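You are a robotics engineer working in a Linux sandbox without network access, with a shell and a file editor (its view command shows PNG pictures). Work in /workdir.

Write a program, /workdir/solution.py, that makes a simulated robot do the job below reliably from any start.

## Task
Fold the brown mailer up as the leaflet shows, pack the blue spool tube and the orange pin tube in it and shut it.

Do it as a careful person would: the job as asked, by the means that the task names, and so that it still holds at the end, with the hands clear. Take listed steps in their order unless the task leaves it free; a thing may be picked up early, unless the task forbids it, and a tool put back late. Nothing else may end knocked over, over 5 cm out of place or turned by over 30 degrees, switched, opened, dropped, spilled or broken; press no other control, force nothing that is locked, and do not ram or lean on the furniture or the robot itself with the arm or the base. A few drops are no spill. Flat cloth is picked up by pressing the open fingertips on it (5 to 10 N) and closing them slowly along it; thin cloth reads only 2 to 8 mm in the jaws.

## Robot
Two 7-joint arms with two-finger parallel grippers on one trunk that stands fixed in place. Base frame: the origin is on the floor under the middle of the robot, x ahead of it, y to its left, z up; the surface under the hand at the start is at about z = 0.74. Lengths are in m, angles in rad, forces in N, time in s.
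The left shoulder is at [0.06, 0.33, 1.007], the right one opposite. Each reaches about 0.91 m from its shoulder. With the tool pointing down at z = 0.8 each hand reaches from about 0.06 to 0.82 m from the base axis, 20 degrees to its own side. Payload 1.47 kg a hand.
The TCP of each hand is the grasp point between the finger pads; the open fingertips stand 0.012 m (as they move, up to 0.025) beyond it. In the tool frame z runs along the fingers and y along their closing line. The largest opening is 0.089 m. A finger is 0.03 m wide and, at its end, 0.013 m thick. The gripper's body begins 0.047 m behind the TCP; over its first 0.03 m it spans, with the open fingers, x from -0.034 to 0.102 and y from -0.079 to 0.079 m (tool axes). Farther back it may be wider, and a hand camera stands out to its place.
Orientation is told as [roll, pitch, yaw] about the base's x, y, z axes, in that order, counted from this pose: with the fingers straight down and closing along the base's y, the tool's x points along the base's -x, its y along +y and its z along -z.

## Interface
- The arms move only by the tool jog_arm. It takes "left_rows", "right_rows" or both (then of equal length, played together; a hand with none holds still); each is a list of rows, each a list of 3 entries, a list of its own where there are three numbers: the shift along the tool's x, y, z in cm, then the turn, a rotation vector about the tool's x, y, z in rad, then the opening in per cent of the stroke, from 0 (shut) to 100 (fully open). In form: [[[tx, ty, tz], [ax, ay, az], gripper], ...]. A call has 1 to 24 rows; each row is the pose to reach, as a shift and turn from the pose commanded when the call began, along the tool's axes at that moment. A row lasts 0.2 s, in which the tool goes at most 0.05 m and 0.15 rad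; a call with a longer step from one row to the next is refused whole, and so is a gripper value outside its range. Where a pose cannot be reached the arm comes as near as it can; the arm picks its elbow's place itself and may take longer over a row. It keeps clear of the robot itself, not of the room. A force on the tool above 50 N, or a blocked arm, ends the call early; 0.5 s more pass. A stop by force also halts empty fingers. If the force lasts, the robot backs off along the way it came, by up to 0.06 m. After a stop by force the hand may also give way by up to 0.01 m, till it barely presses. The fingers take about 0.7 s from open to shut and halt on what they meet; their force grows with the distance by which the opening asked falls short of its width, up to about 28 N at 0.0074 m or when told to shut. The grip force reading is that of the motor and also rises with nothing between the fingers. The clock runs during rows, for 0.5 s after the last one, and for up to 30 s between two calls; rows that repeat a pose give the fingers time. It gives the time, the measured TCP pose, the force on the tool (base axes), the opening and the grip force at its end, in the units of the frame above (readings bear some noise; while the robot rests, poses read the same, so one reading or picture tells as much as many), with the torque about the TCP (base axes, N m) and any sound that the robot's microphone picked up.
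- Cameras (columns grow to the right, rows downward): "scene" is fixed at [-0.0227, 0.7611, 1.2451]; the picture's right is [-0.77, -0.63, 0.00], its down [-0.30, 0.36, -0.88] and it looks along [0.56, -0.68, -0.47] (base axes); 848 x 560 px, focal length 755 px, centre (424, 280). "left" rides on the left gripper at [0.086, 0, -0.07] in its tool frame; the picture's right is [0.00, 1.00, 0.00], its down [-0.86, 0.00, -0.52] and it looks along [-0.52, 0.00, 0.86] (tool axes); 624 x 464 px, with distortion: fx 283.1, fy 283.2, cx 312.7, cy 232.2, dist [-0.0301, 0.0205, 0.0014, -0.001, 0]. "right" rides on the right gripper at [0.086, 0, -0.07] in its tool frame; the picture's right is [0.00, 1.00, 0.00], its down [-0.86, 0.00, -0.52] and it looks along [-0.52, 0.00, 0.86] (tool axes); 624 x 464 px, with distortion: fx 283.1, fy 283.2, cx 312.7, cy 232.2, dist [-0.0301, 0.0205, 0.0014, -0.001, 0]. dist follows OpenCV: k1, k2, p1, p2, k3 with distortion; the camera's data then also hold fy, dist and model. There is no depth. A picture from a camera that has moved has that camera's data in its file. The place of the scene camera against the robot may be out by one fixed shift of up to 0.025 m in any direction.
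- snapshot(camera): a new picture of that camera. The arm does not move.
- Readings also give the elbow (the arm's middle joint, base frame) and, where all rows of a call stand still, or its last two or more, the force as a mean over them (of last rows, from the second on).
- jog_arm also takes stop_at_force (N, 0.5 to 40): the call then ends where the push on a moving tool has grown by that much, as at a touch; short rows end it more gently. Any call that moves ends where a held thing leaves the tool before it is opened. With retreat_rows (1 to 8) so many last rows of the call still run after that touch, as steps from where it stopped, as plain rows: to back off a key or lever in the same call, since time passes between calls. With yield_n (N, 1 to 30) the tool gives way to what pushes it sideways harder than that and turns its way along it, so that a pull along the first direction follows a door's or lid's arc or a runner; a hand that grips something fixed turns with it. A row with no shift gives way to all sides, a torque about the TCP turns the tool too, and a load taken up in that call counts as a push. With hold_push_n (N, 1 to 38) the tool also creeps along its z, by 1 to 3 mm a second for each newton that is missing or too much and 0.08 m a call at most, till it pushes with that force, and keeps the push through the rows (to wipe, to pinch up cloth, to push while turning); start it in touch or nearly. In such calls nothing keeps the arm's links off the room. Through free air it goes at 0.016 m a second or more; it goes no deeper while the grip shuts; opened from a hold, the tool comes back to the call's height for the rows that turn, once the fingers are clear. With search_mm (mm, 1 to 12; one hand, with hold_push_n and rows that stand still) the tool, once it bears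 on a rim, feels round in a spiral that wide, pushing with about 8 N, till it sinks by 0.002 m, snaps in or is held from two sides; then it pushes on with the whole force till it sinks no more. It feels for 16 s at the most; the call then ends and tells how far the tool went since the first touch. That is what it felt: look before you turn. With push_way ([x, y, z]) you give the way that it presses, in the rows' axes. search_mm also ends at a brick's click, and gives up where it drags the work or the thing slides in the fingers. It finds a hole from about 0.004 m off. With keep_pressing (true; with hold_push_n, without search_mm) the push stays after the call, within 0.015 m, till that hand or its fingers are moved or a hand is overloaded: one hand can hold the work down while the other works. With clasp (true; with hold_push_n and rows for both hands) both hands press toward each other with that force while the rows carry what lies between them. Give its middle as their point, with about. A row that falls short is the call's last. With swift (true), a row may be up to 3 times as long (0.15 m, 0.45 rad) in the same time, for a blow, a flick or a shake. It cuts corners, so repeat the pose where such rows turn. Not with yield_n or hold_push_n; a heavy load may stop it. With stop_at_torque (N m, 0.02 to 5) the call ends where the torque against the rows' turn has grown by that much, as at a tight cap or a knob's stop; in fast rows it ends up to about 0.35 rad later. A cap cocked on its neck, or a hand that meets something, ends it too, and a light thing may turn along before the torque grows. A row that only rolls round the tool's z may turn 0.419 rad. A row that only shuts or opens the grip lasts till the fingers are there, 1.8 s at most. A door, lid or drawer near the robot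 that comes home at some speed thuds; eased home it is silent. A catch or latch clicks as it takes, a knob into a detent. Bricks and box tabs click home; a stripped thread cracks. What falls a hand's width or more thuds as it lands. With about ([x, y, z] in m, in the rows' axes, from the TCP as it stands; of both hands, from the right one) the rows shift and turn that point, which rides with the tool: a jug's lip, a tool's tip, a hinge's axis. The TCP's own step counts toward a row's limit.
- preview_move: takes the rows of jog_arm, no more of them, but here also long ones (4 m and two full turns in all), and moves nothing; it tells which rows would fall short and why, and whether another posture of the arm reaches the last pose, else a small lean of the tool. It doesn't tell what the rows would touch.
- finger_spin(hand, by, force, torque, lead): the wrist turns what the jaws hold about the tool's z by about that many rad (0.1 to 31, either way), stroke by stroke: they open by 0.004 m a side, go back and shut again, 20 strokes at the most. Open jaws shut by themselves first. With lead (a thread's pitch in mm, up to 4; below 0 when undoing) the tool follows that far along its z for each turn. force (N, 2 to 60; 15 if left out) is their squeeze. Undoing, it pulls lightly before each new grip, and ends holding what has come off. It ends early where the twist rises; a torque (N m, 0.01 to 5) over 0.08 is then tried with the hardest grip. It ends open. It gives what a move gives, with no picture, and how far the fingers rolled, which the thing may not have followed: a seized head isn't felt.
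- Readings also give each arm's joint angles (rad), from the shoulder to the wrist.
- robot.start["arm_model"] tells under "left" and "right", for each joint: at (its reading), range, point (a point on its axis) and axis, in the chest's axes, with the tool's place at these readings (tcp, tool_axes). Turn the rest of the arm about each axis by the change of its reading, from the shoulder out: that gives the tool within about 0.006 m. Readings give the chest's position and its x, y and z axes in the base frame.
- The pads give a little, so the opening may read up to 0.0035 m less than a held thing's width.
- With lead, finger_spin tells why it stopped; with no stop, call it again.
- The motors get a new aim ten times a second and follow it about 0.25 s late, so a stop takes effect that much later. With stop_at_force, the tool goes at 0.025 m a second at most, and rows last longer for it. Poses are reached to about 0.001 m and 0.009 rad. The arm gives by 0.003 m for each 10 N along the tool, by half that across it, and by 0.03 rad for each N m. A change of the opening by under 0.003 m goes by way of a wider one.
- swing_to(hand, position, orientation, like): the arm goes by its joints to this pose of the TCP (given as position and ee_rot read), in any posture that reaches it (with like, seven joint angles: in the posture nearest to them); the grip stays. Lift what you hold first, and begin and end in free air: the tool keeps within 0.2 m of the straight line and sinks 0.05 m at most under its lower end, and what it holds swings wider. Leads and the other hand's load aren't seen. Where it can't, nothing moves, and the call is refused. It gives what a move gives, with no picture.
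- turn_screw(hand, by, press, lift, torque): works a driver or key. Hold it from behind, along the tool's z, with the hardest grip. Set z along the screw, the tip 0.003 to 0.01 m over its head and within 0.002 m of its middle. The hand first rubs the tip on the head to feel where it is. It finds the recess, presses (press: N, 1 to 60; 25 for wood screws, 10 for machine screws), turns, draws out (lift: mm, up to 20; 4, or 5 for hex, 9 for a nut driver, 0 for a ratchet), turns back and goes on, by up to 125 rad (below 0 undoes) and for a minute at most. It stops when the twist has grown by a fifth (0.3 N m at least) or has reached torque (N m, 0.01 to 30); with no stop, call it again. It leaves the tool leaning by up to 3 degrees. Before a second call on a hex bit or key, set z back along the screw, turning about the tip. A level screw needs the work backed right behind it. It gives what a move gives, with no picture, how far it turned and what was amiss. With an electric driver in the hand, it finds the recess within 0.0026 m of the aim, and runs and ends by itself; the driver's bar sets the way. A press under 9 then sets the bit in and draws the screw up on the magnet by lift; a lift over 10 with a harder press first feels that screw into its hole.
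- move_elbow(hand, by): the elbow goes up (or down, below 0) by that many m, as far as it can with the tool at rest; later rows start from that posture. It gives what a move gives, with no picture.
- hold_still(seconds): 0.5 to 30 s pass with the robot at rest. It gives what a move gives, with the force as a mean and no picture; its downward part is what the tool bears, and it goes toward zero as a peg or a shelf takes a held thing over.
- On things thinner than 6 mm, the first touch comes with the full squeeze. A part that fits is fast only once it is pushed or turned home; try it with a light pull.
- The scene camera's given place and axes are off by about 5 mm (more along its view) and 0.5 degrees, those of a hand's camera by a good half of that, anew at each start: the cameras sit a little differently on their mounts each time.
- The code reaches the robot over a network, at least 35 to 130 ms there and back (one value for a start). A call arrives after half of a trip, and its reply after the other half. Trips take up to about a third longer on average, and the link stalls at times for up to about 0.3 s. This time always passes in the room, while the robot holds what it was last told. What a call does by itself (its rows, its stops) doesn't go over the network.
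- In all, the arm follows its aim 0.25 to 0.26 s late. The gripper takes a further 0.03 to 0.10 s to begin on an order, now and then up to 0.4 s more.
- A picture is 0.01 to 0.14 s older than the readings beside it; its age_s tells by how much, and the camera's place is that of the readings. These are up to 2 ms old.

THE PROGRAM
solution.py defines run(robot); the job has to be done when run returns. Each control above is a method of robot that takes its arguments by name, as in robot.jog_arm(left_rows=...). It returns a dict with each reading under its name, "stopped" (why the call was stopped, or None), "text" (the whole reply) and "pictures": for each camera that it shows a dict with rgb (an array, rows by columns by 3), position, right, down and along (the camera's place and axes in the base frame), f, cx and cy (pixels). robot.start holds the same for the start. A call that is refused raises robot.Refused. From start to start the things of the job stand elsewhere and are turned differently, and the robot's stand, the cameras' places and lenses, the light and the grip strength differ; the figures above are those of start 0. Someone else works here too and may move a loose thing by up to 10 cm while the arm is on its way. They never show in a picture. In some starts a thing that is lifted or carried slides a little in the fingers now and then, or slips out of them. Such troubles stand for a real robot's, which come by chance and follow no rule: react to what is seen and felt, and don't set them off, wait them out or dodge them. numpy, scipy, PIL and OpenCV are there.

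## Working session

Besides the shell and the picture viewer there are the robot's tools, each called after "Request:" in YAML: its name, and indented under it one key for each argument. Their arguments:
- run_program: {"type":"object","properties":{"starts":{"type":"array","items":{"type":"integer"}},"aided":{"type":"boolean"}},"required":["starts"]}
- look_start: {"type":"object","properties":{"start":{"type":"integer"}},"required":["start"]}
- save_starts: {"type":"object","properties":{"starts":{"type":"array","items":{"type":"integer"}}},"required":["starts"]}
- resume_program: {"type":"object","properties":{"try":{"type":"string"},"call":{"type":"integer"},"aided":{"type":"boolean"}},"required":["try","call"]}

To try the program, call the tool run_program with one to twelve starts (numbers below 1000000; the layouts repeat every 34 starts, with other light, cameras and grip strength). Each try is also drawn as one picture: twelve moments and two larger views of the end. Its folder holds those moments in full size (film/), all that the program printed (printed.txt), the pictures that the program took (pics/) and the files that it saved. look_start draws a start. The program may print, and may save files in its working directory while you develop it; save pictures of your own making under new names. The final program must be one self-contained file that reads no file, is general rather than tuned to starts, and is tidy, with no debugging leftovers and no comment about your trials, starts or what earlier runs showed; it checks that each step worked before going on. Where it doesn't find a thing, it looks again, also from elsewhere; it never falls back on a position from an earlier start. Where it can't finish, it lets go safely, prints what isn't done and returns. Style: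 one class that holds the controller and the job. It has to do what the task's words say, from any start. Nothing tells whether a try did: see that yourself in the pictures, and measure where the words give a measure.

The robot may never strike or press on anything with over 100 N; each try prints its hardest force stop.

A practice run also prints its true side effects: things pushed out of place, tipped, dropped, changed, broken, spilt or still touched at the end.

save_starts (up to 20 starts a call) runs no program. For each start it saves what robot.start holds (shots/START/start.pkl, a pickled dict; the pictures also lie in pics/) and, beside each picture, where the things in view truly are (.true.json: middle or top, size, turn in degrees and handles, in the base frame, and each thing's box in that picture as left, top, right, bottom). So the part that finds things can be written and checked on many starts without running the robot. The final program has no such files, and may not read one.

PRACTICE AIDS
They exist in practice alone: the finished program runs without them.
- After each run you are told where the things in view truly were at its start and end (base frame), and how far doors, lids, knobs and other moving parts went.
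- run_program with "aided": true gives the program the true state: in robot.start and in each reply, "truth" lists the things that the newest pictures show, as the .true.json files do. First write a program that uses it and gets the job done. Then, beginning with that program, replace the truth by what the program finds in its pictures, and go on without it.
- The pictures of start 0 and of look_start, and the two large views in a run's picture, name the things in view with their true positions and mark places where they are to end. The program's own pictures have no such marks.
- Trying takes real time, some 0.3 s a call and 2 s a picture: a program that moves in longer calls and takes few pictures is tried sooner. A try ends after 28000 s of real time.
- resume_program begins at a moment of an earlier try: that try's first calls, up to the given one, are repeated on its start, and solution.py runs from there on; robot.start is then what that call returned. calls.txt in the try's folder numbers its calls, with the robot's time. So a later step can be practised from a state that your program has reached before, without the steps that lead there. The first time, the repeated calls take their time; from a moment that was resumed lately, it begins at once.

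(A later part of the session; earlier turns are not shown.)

```bash
cd /workdir; ls; wc -l src/*
```

```text
__pycache__
a.pkl
avg.npy
b.pkl
build.py
calls.py
col.pkl
core0.py
core1.py
dev.py
dry.py
dry2.py
e1.py
e2.py
e3.py
e4.py
e5.py
e6.py
e7.py
e8.py
e9.py
ed.py
f.sed
flatfit.pkl
geo.py
j.py
kin.py
lg.sh
mk.py
mk2.py
mont.py
opt.py
pics
pl.sh
rect.py
rp.py
runs
shots
sl.sh
solution.py
src
src_044
src_049
src_054
src_058
start0
steps.py
steps_v1.py
t1.py
t10.py
t11.py
t12.py
t13.py
t14.py
t15.py
t16.py
t17.py
t18.py
t19.py
t2.py
t20.py
t21.py
t22.py
t23.py
t24.py
t25.py
t26.py
t27.py
t28.py
t29.py
t3.py
t30.py
t31.py
t32.py
t33.py
t4.py
t5.py
t6.py
t7.py
t8.py
t9.py
tr.py
view
vt.py
x1.py
x2.py
x3.py
x4.py
x5.py
x6.py
x7.py
x8.py
  240 src/a_head.py
   85 src/b_model.py
  186 src/c2_ctl.py
  212 src/c_pics.py
  144 src/d_vis.py
  439 src/e_lay.py
  449 src/f_fold.py
 1755 total
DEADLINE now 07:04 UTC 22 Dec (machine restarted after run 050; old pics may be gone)
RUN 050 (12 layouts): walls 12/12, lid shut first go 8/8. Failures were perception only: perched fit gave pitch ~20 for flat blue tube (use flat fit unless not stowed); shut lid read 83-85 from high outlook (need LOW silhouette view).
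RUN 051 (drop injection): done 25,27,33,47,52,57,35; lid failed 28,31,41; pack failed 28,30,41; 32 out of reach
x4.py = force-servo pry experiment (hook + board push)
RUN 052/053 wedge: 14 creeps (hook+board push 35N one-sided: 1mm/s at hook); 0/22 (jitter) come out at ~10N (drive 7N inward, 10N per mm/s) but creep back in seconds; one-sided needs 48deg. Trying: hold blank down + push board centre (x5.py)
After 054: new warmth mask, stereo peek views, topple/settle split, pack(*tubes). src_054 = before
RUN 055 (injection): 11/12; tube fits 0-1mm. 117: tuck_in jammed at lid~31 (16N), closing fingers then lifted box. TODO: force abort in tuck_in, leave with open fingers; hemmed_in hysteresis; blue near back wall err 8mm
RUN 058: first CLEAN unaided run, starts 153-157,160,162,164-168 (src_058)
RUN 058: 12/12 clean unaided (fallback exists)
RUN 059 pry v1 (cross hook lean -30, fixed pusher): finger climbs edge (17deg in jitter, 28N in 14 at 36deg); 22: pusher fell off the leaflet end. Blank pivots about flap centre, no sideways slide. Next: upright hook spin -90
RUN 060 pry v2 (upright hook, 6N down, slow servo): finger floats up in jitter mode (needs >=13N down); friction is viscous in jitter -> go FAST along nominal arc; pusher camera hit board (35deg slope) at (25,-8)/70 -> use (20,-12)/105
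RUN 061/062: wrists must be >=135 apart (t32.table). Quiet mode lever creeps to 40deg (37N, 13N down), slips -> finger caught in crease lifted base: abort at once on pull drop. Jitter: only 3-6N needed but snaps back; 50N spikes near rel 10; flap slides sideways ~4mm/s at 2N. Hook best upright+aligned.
```

```bash
cd /workdir; cat src/e_lay*; cat x8.py; cat mk2.py
```

```text
    # Finding the things and laying them out

    def survey(self):
        """Find the blank, calibrate the cameras on it from two sides, and map the table."""
        slack = np.r_[30, 30, 15, np.full(16, 0.3)]
        for ahead in (470, 560, 420):
            self.mounts, self.mounts_known = 0 * self.mounts, np.diag(MOUNT_SLACK.ravel() ** -2)
            self.bring({"left": pose((-200, ahead, 300), (0, 10), -90), "right": pose((200, ahead, 300), (0, 10), 270)})
            overview = [self.view(camera) for camera in CAMERAS]
            state = self.search(overview, np.r_[0, 580, 0, 0 * self.state[3:]], (420, 240, 180), (30, 30, 15))
            first = self.fit(overview, state, slack, True)
            x, y = np.clip(first.state[:2], (-120, 480), (120, 600))
            self.bring({"left": pose((x - 150, y, 220), spin=90), "right": pose((x + 150, y, 220), spin=90)})
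            views = [self.view(camera) for camera in CAMERAS]
            second = self.fit(views, first.state, slack, True)
            if min(first.share, second.share) > 0.75:
                break
        else:
            raise Unfinished("no flat blank is to be seen")
        self.state = second.state
        for view in overview:
            self.aim(view)
        self.map_table(overview + views, views[:2])

    def map_table(self, views, facing_robot):
        """Find the table's edge and ends, what of it is clear, and the place for folding."""
        xs, ys = GRID[0, :, 0], GRID[:, 0, 1]
        near = cells_showing(facing_robot, *TABLE_TINT)[:, abs(xs) < 450]
        self.edge = np.median(ys[near.argmax(0)[near.any(0)]]) - CELL / 2
        table = cells_showing(views, *TABLE_TINT)
        self.sides = xs[table[(ys > self.edge) & (ys < self.edge + 250)].mean(0) > 0.3][[0, -1]]
        self.clear = table | cells_showing(views, 0, 0) & grown(mailer_footprint(self.state), 10, 10)
        for tube in (BLUE, ORANGE):
            self.tubes[tube.name] = place = self.find_tube(tube, views)
            self.clear |= grown(footprint(tube_points(tube, place)), 25, 25)
        self.clear = cv2.morphologyEx(self.clear, cv2.MORPH_CLOSE, np.ones((7, 7), np.uint8))
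        self.clear[ys < self.edge] = 0
        blocked = (ys > self.edge + 280) & (self.clear[:, abs(xs + 40) < 75].mean(1) < 0.8)
        self.home = vec(-40, max(self.edge + 40, min(self.edge + 78, ys[blocked].min() - 275, 412)), 0)
        self.stand = vec(-40, max(445, self.home[1]), 0)
        self.foot = self.find_foot()

    def find_foot(self):
        """The ends of the longest straight stretch at which the clear table ends behind the blank."""
        xs, ys = GRID[0, :, 0], GRID[:, 0, 1]
        beyond = ys > self.edge + 250
        points = np.c_[xs, ys[beyond][self.clear[beyond].argmin(0)] - CELL / 2]
        points = points[abs(xs - self.flap_corners(self.state).mean(0)[0]) < 300]
        runs = [points[abs((points - a) @ turn_z(bearing(b - a))[:2, 1]) < CELL] for a, b in zip(points, points[30:])]
        run = max(runs, key=len)
        return np.c_[run[[0, -1], 0], np.polyval(np.polyfit(*run.T, 1), run[[0, -1], 0])]

    @staticmethod
    def flap_corners(place):
        return (corners((-62, 62), (258,), (0,)) @ turn_z(place[2]).T)[:, :2] + place[:2]

    def against_foot(self, points):
        """Points in the room, as how far they lie along the foot from its left end and how far behind it."""
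        return (points - self.foot[0]) @ turn_z(bearing(self.foot[1] - self.foot[0]))[:2, :2]

    def askew(self):
        return bearing(self.foot[1] - self.foot[0]) - self.state[2]

    def sunk(self):
        """How far the blank's flap runs in under what stands behind it."""
        along, depth = self.against_foot(self.flap_corners(self.state)).T
        return depth[(0 < along) & (along < self.against_foot(self.foot[1])[0])].max(initial=-100)

    def wedged(self):
        return self.sunk() > 10

    def lever(self):
        """The side (1 for the right) on which a wedged blank is levered, and how much of the foot lies on that side."""
        middle = self.against_foot(self.flap_corners(self.state)).mean(0)[0]
        extents = {-1: middle, 1: self.against_foot(self.foot[1])[0] - middle}

        def merit(sign):
            spot = self.state[:2] + turn_z(self.state[2])[:2, :2] @ (HOOK * (sign, 1))
            far = np.linalg.norm(spot - shoulder(HANDS[sign < 0]))
            return min(extents[sign], 230) - max(0, far - 720) + 3 * sign * self.askew()

        sign = max(extents, key=merit)
        return sign, extents[sign]

    def levered(self, angle):
        """Where a wedged blank lies when levered to this angle: it turns about its flap, then about the other wing."""
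        sign, along = self.lever()[0], bearing(self.foot[1] - self.foot[0])
        pivot, yaw = vec(0, 258 - max(self.sunk(), 25), 0), along - sign * angle
        place = np.r_[self.state[:2], yaw] + (turn_z(self.state[2]) - turn_z(yaw)) @ pivot
        wing = place[:2] + turn_z(yaw)[:2, :2] @ (WING_CORNER * (-sign, 1))
        return place - max(0, self.against_foot(wing)[1]) * turn_z(along)[:, 1]

    def next_stroke(self, place):
        """Where one stroke takes the blank: first toward the table's edge, then round its middle."""
        def middle(p):
            return p[:2] + 55 * vec(-sin(p[2]), cos(p[2]))

        shift, swivel = middle(self.home) - middle(place), np.clip(-place[2], -45, 45)
        if shift[1] < -25 and (abs(swivel) > 8 or abs(shift[0]) > 40):
            shift[0] = swivel = 0
        goal = np.r_[middle(place) + shift / max(1, np.linalg.norm(shift) / 130), place[2] + swivel]
        return np.r_[2 * goal[:2] - middle(goal), goal[2]]

    def needed_room(self):
        """The cells that the blank sweeps on its way home, and that the hands need round it there."""
        cells = footprint(corners((-330, 330), (self.home[1] - self.stand[1] - 110, 135), (0,)) + self.stand)
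        place = self.state[:3]
        for index in range(7):
            goal = self.levered(FREEING_TURN) if index == 0 and self.wedged() else self.next_stroke(place)
            for between in np.linspace(place, goal, 8):
                cells |= mailer_footprint(np.r_[between, self.state[3:]])
            place = goal
        return cells

    def in_the_way(self, tube):
        place = self.tubes[tube.name]
        return (grown(footprint(tube_points(tube, place)), 20, 20) & self.needed_room()).any()

    def parking_place(self, tube):
        """The nearest place where a tube, pointing ahead, is out of the way and easy to reach."""
        bad = grown(self.needed_room(), 50, tube.length / 2 + 35) | grown(1 - self.clear, 60, tube.length / 2 + 25)
        if tube.hand == "right":
            bad |= GRID[..., 0] > self.sides[1] - 105
        distance = np.linalg.norm(GRID[..., :2] - shoulder(tube.hand), axis=2)
        cost = np.linalg.norm(GRID[..., :2] - self.tubes[tube.name][:2], axis=2)
        cost += 2 * np.maximum(0, self.edge + 130 - GRID[..., 1])
        cost[(bad > 0) | (distance > 670) | (distance < 340) | (GRID[..., 0] * shoulder(tube.hand)[0] < 0)] = np.inf
        if np.isinf(cost.min()):
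            raise Unfinished(f"there is no room to put the {tube.name} aside")
        return GRID[np.unravel_index(cost.argmin(), cost.shape)]

    def park(self, tube):
        """Move a tube that lies in the way, or too far off for an upright hand."""
        def done():
            return not self.in_the_way(tube) and np.linalg.norm(self.tubes[tube.name][:2] - shoulder(tube.hand)) < 690

        def step():
            goal = self.parking_place(tube)
            held = self.pick(tube, by_ends=False)
            pitch = np.degrees(np.arcsin(tcp(held)[1][2, 0]))
            down = pose((goal[0], goal[1], held[2] + 1), (0, -pitch), 90, held[6])
            self.swing(tube.hand, raised(down, 55))
            self.set_down(tube, [raised(down, 15)], down, 50)
            self.jog({tube.hand: [raised(self.aimed[tube.hand], 110)]})

        def check():
            self.tubes[tube.name] = self.find_tube(tube, [self.view(tube.hand)])

        self.achieve(f"the {tube.name} is in the way", done, step, check, 7)

    def pry(self):
        """Lever a wedged blank out: one hand holds back what has caught it, the other draws a side panel away."""
        sign, extent = self.lever()
        self.side = HANDS[sign < 0]
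        stop = pose((-max(45, extent - 190), 3, 24), (34, -12), 105)
        stop = carried(stop if sign > 0 else mirrored(stop), self.foot[int(sign > 0)], bearing(self.foot[1] - self.foot[0]))

        def finger(angle, y=62):
            place = self.levered(angle)
            far = np.linalg.norm(place[:2] + turn_z(place[2])[:2, :2] @ (HOOK * (sign, 1)) - shoulder(self.worker))
            lean = min(np.interp(angle, (0, 8, 30, 54), (-9, 0, 0, 12)), (700 - far) / 3.2)
            p = touching((HOOK[0], y, 0), UP, (lean, -2), -90)
            return carried(p if sign > 0 else mirrored(p), place[:2], place[2])

        above = moved(self.in_mailer(finger(sign * self.askew())), -70, 0, 110)
        self.bring({self.worker: self.in_room(above), self.helper: moved(stop, 0, -20, 90)})
        self.jog({self.helper: [moved(stop, y=-20), stop]}, speed=15, hold=1)
        self.track([self.view(self.worker), self.view("scene")])
        angle, depth = sign * self.askew(), DEPTH
        self.jog({self.worker: [raised(finger(angle), 40), raised(finger(angle, HOOK[1]), 10)]}, hold=1)
        angle += 5
        self.jog({self.worker: [raised(finger(angle - 5, HOOK[1]), -depth)] * 2 + [raised(finger(angle), -depth)]}, speed=6)
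        if np.linalg.norm(self.force(self.helper)) < 11:
            way = np.linspace(angle, FREEING_TURN + 3, ROWS + 1)[1:]
            self.jog({self.worker: [raised(finger(a), -depth) for a in way]}, speed=50, turn_rate=8.5)
        else:
            most = 0
            for _ in range(200):
                _, pull, push = self.force(self.worker) @ turn_z(self.levered(angle)[2])
                most = max(most, pull)
                if angle - pull / 6 > FREEING_TURN or pull < most - 12:
                    break
                angle += np.clip((37 - pull) / 8, -1, 2)
                depth = np.clip(depth + 0.45 * (14 - push), 6, 36)
                goal = np.r_[finger(angle)[:3] - depth * UP, finger(angle - pull / 6)[3:]]
                back = np.clip(0.8 * (stop - self.measured(self.helper))[:3], -6, 6)
                self.jog({self.worker: [goal], self.helper: [moved(self.aimed[self.helper], *back)]}, speed=6, hold=4)
        self.resume()
        self.jog({self.worker: [raised(self.aimed[self.worker], 15)], self.helper: [moved(self.aimed[self.helper], 0, -8, 8)]})
        self.back_off(*HANDS)

    def drag(self):
        """Slide the flat blank one stroke toward home, under a finger of each hand."""
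        start = self.state[:3].copy()
        goal = self.next_stroke(start)
        goal += np.clip(0.2 * (goal - start), (-12, -12, -5), (12, 12, 5))
        spots = [(x * k, y) for x, y in ((120, 0), (180, 0), (50, 0), (55, -80), (108, -76), (55, 80), (108, 78),
                                         (45, 160), (100, 165)) for k in (-1, 1)]

        def ends(spot):
            return np.array([place[:2] + turn_z(place[2])[:2, :2] @ spot for place in (start, goal)])

        def merit(pair):
            left, right = map(ends, pair)
            far = max(np.linalg.norm(way - shoulder(hand), axis=1).max() for hand, way in zip(HANDS, (left, right)))
            near = min(left[:, 1].min(), right[:, 1].min())
            return (min((right - left)[:, 0].min(), 235) - 4 * max(0, max(self.edge + 30, 380) - near)
                    - max(0, far - 660) - 0.1 * abs(ends(np.mean(pair, 0) - (0, 20)) - (start[:2], goal[:2])).max()
                    - 0.05 * np.linalg.norm(np.subtract(*pair)))

        ways = {}
        for hand, spot in zip(HANDS, max(((a, b) for a in spots for b in spots), key=merit)):
            lean = reaching_lean(hand, ends(spot)[0])
            way = [carried(pose((*spot, 3)), place[:2], place[2]) for place in np.linspace(start, goal, 5)]
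            ways[hand] = [touching(p[:3], UP, lean, 90 + p[5] - (start[2] + goal[2]) / 2) for p in way]
        self.bring({hand: raised(way[0], 110) for hand, way in ways.items()})
        self.jog({hand: [raised(way[0], 12)] for hand, way in ways.items()}, hold=1)
        self.jog({hand: [raised(way[0], -6)] for hand, way in ways.items()}, speed=6, hold=1)
        self.jog({hand: [raised(p, -6) for p in way[1:]] for hand, way in ways.items()}, speed=12, turn_rate=3.5, hold=1)
        self.jog({hand: [raised(way[-1], 15), raised(way[-1], 140)] for hand, way in ways.items()})
        self.state[:3] = start + 0.82 * (goal - start)

    def bring(self, poses):
        """Take both hands to room poses side by side, first the one that moves away from the other."""
        order = HANDS if poses["left"][0] < self.aimed["left"][0] else HANDS[::-1]
        for hand in order:
            self.swing(hand, poses[hand])

    def at_home(self, leeway=1):
        return (abs(self.state[:3] - self.home) < leeway * vec(10, 5, 2)).all()

    def lay_out(self):
        """Put the tubes aside and the blank square to the table's edge, with its front wall over it."""
        def step():
            for tube in (BLUE, ORANGE):
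                self.park(tube)
            if self.wedged():
                self.survey()
                self.pry()
                self.survey()
            else:
                self.drag()

        def check():
            views = [self.view(camera) for camera in CAMERAS]
            try:
                self.track(views, calibrate=True)
            except Setback:
                self.survey()

        for tube in (BLUE, ORANGE):
            self.park(tube)
        self.achieve("the blank does not slide into place", self.at_home, step, check, 12)
        self.look(*HANDS, calibrate=True)

    # Handling the tubes

    def find_tube(self, tube, views, perched=False):
        """The place of a tube, from these views or else from further ones."""
        sign = np.sign(shoulder(tube.hand)[0])
        for x, y in ((300, 480), (150, 620), (350, 620), (50, 480), (None, None)):
            place = self.tube_in(views, tube, perched)
            if place is not None:
                return place
            if x:
                self.jog({tube.hand: [raised(self.aimed[tube.hand], max(0, 260 - self.aimed[tube.hand][2]))]})
                self.swing(tube.hand, pose((sign * x, y, 290), (0, 0), 90 + 180 * sign))
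                views = [self.view(camera) for camera in CAMERAS]
        raise Unfinished(f"the {tube.name} is not to be seen")

    def grip(self, tube, by_ends, gap, back=0):
        """The room pose that takes a tube by its sides or its ends, drawn back by so much along the fingers."""
        place, easy = self.tubes[tube.name], 53 if tube.hand == "left" else 127
        lean = reaching_lean(tube.hand, place)
        spin = easy + wrap(place[2] + 90 * by_ends - easy, 180)
        axes = tool_axes(lean, spin)
        height = max(10, 6 + FINGER * abs(axes[2, 0]) + (gap / 2 + 7) * abs(axes[2, 1]))
        return pose(np.r_[place[:2], 13] + axes[:, 2] * ((height - 13) / axes[2, 2] - back), lean, spin, gap)

    def elbow_room(self, tube, by_ends):
        """How far the mailer stays from the hand that would take a tube."""
        edges = on_panels(panel_frames(self.state), MODEL.edge_panel, MODEL.edge)
        return min(clearance(self.grip(tube, by_ends, OPEN, back), edges[edges[:, 2] > 10]) for back in (0, 50, 100))

    def pick(self, tube, by_ends):
        """Take a tube from the table by its sides or its ends, and lift it. Gives the pose of the grip."""
        hand, width, wide = (tube.hand, tube.length, OPEN) if by_ends else (tube.hand, TUBE_WIDTH, 55)

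        def above(distance):
            return self.grip(tube, by_ends, wide, distance)

        for distance in (120, 55, 55, 55):
            before = self.tubes[tube.name]
            if distance > 100 or np.linalg.norm((above(distance) - self.aimed[hand])[:6]) > 90:
                self.swing(hand, above(120))
            self.jog({hand: [above(distance)]}, hold=1)
            self.tubes[tube.name] = self.find_tube(tube, [self.view(hand)])
            if self.fold("back") > 60 and self.elbow_room(tube, by_ends) < 5:
                raise Setback("the box is in the way")
            if distance < 100 and np.linalg.norm(self.tubes[tube.name][:2] - before[:2]) < 6:
                break
        self.jog({hand: [above(26)]}, hold=1)
        self.jog({hand: [above(0)]}, stop_at_force=8)
        self.jog({hand: [self.grip(tube, by_ends, width - 8)]}, speed=4, hold=4)
        if abs(self.gap(hand) - width) > 4:
            raise Setback("the grip missed")
        held = self.aimed[hand]
        self.jog({hand: [raised(held, 65)]}, speed=20)
        return held

    def carry(self, tube, way, speed):
        """Take a held tube along a way of room poses."""
        self.jog({tube.hand: way}, speed=speed, hold=1)
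        if self.gap(tube.hand) < way[-1][6] + 3:
            raise Setback("the tube slipped out")

    def set_down(self, tube, way, down, gap):
        """Lower a held tube along a way of room poses until it is down, and open to gap."""
        hand = tube.hand
        self.carry(tube, way, 20)
        if self.touch(hand, down, 10) > 15:
            raise Setback("something is under the tube")
        self.jog({hand: [opened(self.aimed[hand], gap)]}, hold=3)

    def in_box(self, tube):
        """Points on a tube's edges, in the mailer's frame."""
        return (tube_points(tube, self.tubes[tube.name]) - np.r_[self.state[:2], 0]) @ turn_z(self.state[2])

    def inside(self, tube):
        return (abs(self.in_box(tube).mean(0)[:2]) < (95, 58)).all()

    def berth(self, tube):
        """The y at which a tube is to lie across the box: the blue one behind, the orange one before it."""
        return 11 if tube is BLUE else np.clip(self.in_box(BLUE)[:, 1].min() - 22, -27, -22)

    def stowed(self, tube):
        """Whether a tube leaves room for the lid, its wings and its flap, and for the tube that is to follow."""
        points = self.in_box(tube)
        front = -13 if tube is BLUE and not self.inside(ORANGE) else -43
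        return ((-73, front, -20) < points).all() and (points < (73, 58, 58)).all()

    def lay_in(self, tube):
        """Carry a tube from the table into the box."""
        gap, y = self.pick(tube, by_ends=tube is ORANGE)[6], self.berth(tube)
        self.track([self.view(self.helper), self.view("scene")])
        if tube is BLUE:
            lean, spin, wide = (0, -24), 0, 33
            way = [(-245, 15, 80), (-165, -8, 100), (0, -17, 100), (0, -7, 70), (0, 6, 40), (0, y, 27)]
        else:
            lean, spin, wide = (0, -4), -90, OPEN
            way = [(-245, 5, 80), (-185, -22, 95), (0, y - 4, 95), (0, y - 3, 70), (0, y, 28), (0, y, 14)]
        way = [self.in_room(pose(point, lean, spin, gap)) for point in way]
        self.swing(tube.hand, way[0])
        self.carry(tube, way[1:3], 40)
        self.set_down(tube, way[3:5], way[5], wide)
        self.jog({tube.hand: [opened(p, wide) for p in way[3:1:-1]]}, speed=20)
        self.move(pose((-190, -40, 150), (0, 0), spin, wide))

    def make_room(self, tube):
        """Slide the box away from a tube that lies too close to it to be taken."""
        x = self.tubes[tube.name][0]
        self.side = "left" if x < self.stand[0] else "right"
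        self.hold_front()
        try:
            self.slide_to(vec(x + 250 * np.sign(self.stand[0] - x), self.stand[1], 0))
        finally:
            self.release_front()

    def work_in_box(self, x, *points):
        """Steady the box and bring the hand of the side on which x lies. Gives points as that hand has them."""
        self.side = "left" if x < 0 else "right"
        self.steady_box(pose((92, -36, 63), (28, -8), 0))
        self.reach(pose((-190, -30, 150), (-8, 0), -75))
        return [p * (1 if x < 0 else -1, 1, 1) for p in points]

    def leave_box(self):
        self.move(raised(self.pose_of(self.worker), 80), speed=20)
        self.move(pose((-190, -30, 150), (-8, 0), -75), [raised(self.pose_of(self.helper), 40), pose((200, -40, 150))])

    def topple(self, tube):
        """Sweep a finger over the walls, to tip in a tube that stands upright or leans on one of them."""
        points = self.in_box(tube)
        high, foot = points[points[:, 2] > 60], points[points[:, 2].argsort()[:4]].mean(0)
        outmost = high[abs(high[:, 0]).argmax(), 0]
        high, = self.work_in_box(outmost if abs(outmost) > 80 else foot[0], high)
        first = high[high[:, 0] < high[:, 0].min() + 30].mean(0)
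        y = np.clip(first[1], -36, 25)
        start = pose((high[:, 0].min() - 28, y, 66), (-10, -np.clip(0.55 * (y + 26), 0, 30)), -75)
        self.move([raised(start, 75), start], hold=1)
        self.move(moved(start, np.clip(first[0] + 20, -52, 20) - start[0]), speed=8, hold=1)
        self.leave_box()

    def settle(self, tube):
        """Slide a tube that lies amiss in the box toward its berth, under a finger near one of its ends."""
        def finger(x, y, z):
            lean = np.interp(x, (-68, -48), (16, -6)), -np.clip(0.55 * (y + 26), 0, 30)
            return touching((x, y, z), UP, lean, -75)

        axis = self.in_box(tube).reshape(5, 4, 3).mean(1)
        spots = axis[1::2][axis[1::2, 0].argsort()]
        goals = corners((-tube.length / 4, tube.length / 4), (self.berth(tube),), (16,))
        index = (np.linalg.norm((goals - spots)[:, :2], axis=1) - 2 * spots[:, 2]).argmax()
        if abs(spots[1, 1] - spots[0, 1]) > spots[1, 0] - spots[0, 0]:
            index = abs(goals - spots)[:, 1].argmin()
            goals[index, 0] = axis[2, 0] - 50 * np.sign(axis[2, 0])
        spot, goal = self.work_in_box(spots[index, 0] + goals[index, 0], spots[index], goals[index])
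        x, y = np.clip(spot[:2], (-66, -29), (15, 28))
        self.move([finger(-55, y, 130), finger(x, y, 105), finger(x, y, 78)], hold=1)
        self.touch(self.worker, self.in_room(finger(x, y, 22)), 5)
        self.bear_down(self.helper, 18)
        self.bear_down(self.worker, 8)
        end = np.clip((x, y) + 1.15 * (goal - spot)[:2], (-66, -31), (15, 28))
        self.move(self.pose_of(self.worker) + finger(*end, 0) - finger(x, y, 0), speed=4, hold=2)
        self.leave_box()

    def pack(self, *tubes):
        """Get tubes into the box from wherever they lie."""
        def step():
            tube = max((tube for tube in tubes if not self.stowed(tube)),
                       key=lambda tube: (self.inside(tube), tube is ORANGE))
            self.side = tube.hand
            if self.inside(tube):
                (self.topple if self.in_box(tube)[:, 2].max() > 74 else self.settle)(tube)
            elif self.elbow_room(tube, by_ends=tube is ORANGE) < 15:
                self.make_room(tube)
            else:
                self.lay_in(tube)

        def check():
            views = self.look(*HANDS)
            above = pose((-88, -25, 154), (-25, 0), 0, OPEN)
            self.move(above, mirrored(above), hold=1)
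            views += [self.view(hand) for hand in HANDS]
            self.move(self.outlook, mirrored(self.outlook))
            for tube in tubes:
                self.tubes[tube.name] = self.find_tube(tube, views, perched=True)

        self.achieve(f"the {tubes[-1].name} does not lie in the box", lambda: all(map(self.stowed, tubes)), step, check, 12)

def _leaf(s, tag=""):
    L = s.robot.T.get("leaflet"); t = s.true_state()
    if not L: return log("     no leaflet")
    c = to_room(L["centre"]); a = L["yaw"] + 90
    foot = c[:2] + turn_z(a)[:2, :2] @ (0, -96.5); rel = turn_z(-t[2])[:2, :2] @ (foot - t[:2]); y = rel[1] - rel[0] * np.tan(np.radians(a - t[2]))
    log(f"   t{s.robot.t:.0f} {tag} B", f0(t[:3]), "L", f0(np.r_[c[:2], a]), "foot %.0f rel %.0f" % (y, a - t[2]), "old" * (s.robot.t - s.robot.seen["leaflet"] > .1),
        *(f"{h[0]}F{f0(s.force(h) @ turn_z(t[2]))} {f0((s.measured(h)[:3] - np.r_[t[:2], 0]) @ turn_z(t[2]))}" for h in (s.worker, s.helper)))
    s.tfoot = np.array([foot + turn_z(a)[:2, :2] @ (x, 0) for x in (-210, 210)])
_jog = Dev.jog
def _j(s, ways, *a, **k):
    f = sys._getframe(1)
    try: _jog(s, ways, *a, **k)
    finally:
        L = f.f_locals
        if f.f_code.co_name == "pry" and ("way" in L or "push" in L) and s.robot.t > getattr(s, "tl", 0) + 9:
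            s.tl = s.robot.t; s.robot.snapshot(camera="scene"); _leaf(s, "a%.0f d%.0f" % (L["angle"], L["depth"]))
Dev.jog = _j
def EXTRA(s):
    global DEPTH, ROWS
    s.move(*(opened(s.pose_of(h), 0) for h in (s.worker, s.helper)))
    s.survey()
    for tube in (BLUE, ORANGE): s.park(tube)
    s.survey()
    for DEPTH, ROWS in ((8, 9), (4, 9), (12, 9), (8, 16), (4, 16), (8, 9)):
        log("PRY", DEPTH, ROWS, s.lever(), "sunk %.0f" % s.sunk())
        try: s.pry()
        except Setback as e: log("  SETBACK", str(e)[:60]); s.back_off(*HANDS)
        s.wait(2); s.track([s.view(c) for c in CAMERAS]); _leaf(s, "after"); s.foot = getattr(s, "tfoot", s.foot)
        if not s.wedged(): log("FREE"); break
"""mk2.py [last=N] [tries=N] [loud=N] [from=RUN:T] [extra=file] | final : build solution.py"""
import sys,os,pickle,zlib,base64,build
o=dict(a.split('=') for a in sys.argv[1:] if '=' in a);src=build.source()
def records(run):
    with open(f'runs/{run}/rec.pkl','rb') as f:
        while True:
            try:yield pickle.load(f)
            except EOFError:return
if __name__=='__main__':
    if 'final' in sys.argv: open('solution.py','w').write(src);sys.exit()
    res=None
    if 'from' in o:
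        run,t=o['from'].split(':');S=[r for r in records(run) if r['kind']=='state' and r['t']<=float(t)+.6][-1]
        calls=[l.split() for l in open(f'runs/{run}/calls.txt')];c=[x for x in calls if x[0].isdigit() and float(x[1])<=S['t']+.051][-1]
        print('resume',run,'t',S['t'],'stage',S['stage'],'call',c);res=base64.b64encode(zlib.compress(pickle.dumps(S))).decode()
    tail=f"\nDEV_LINE={src.count(chr(10))+1};LAST={o.get('last',99)};TRIES={o.get('tries',3)};LOUD={o.get('loud',24)};WATCH={o.get('watch','').split(',')};EXTRA=None\nRESUME={res!r}\n"
    open('solution.py','w').write(src+tail+open('dev.py').read()+(open(o['extra']).read() if 'extra' in o else ''))
```

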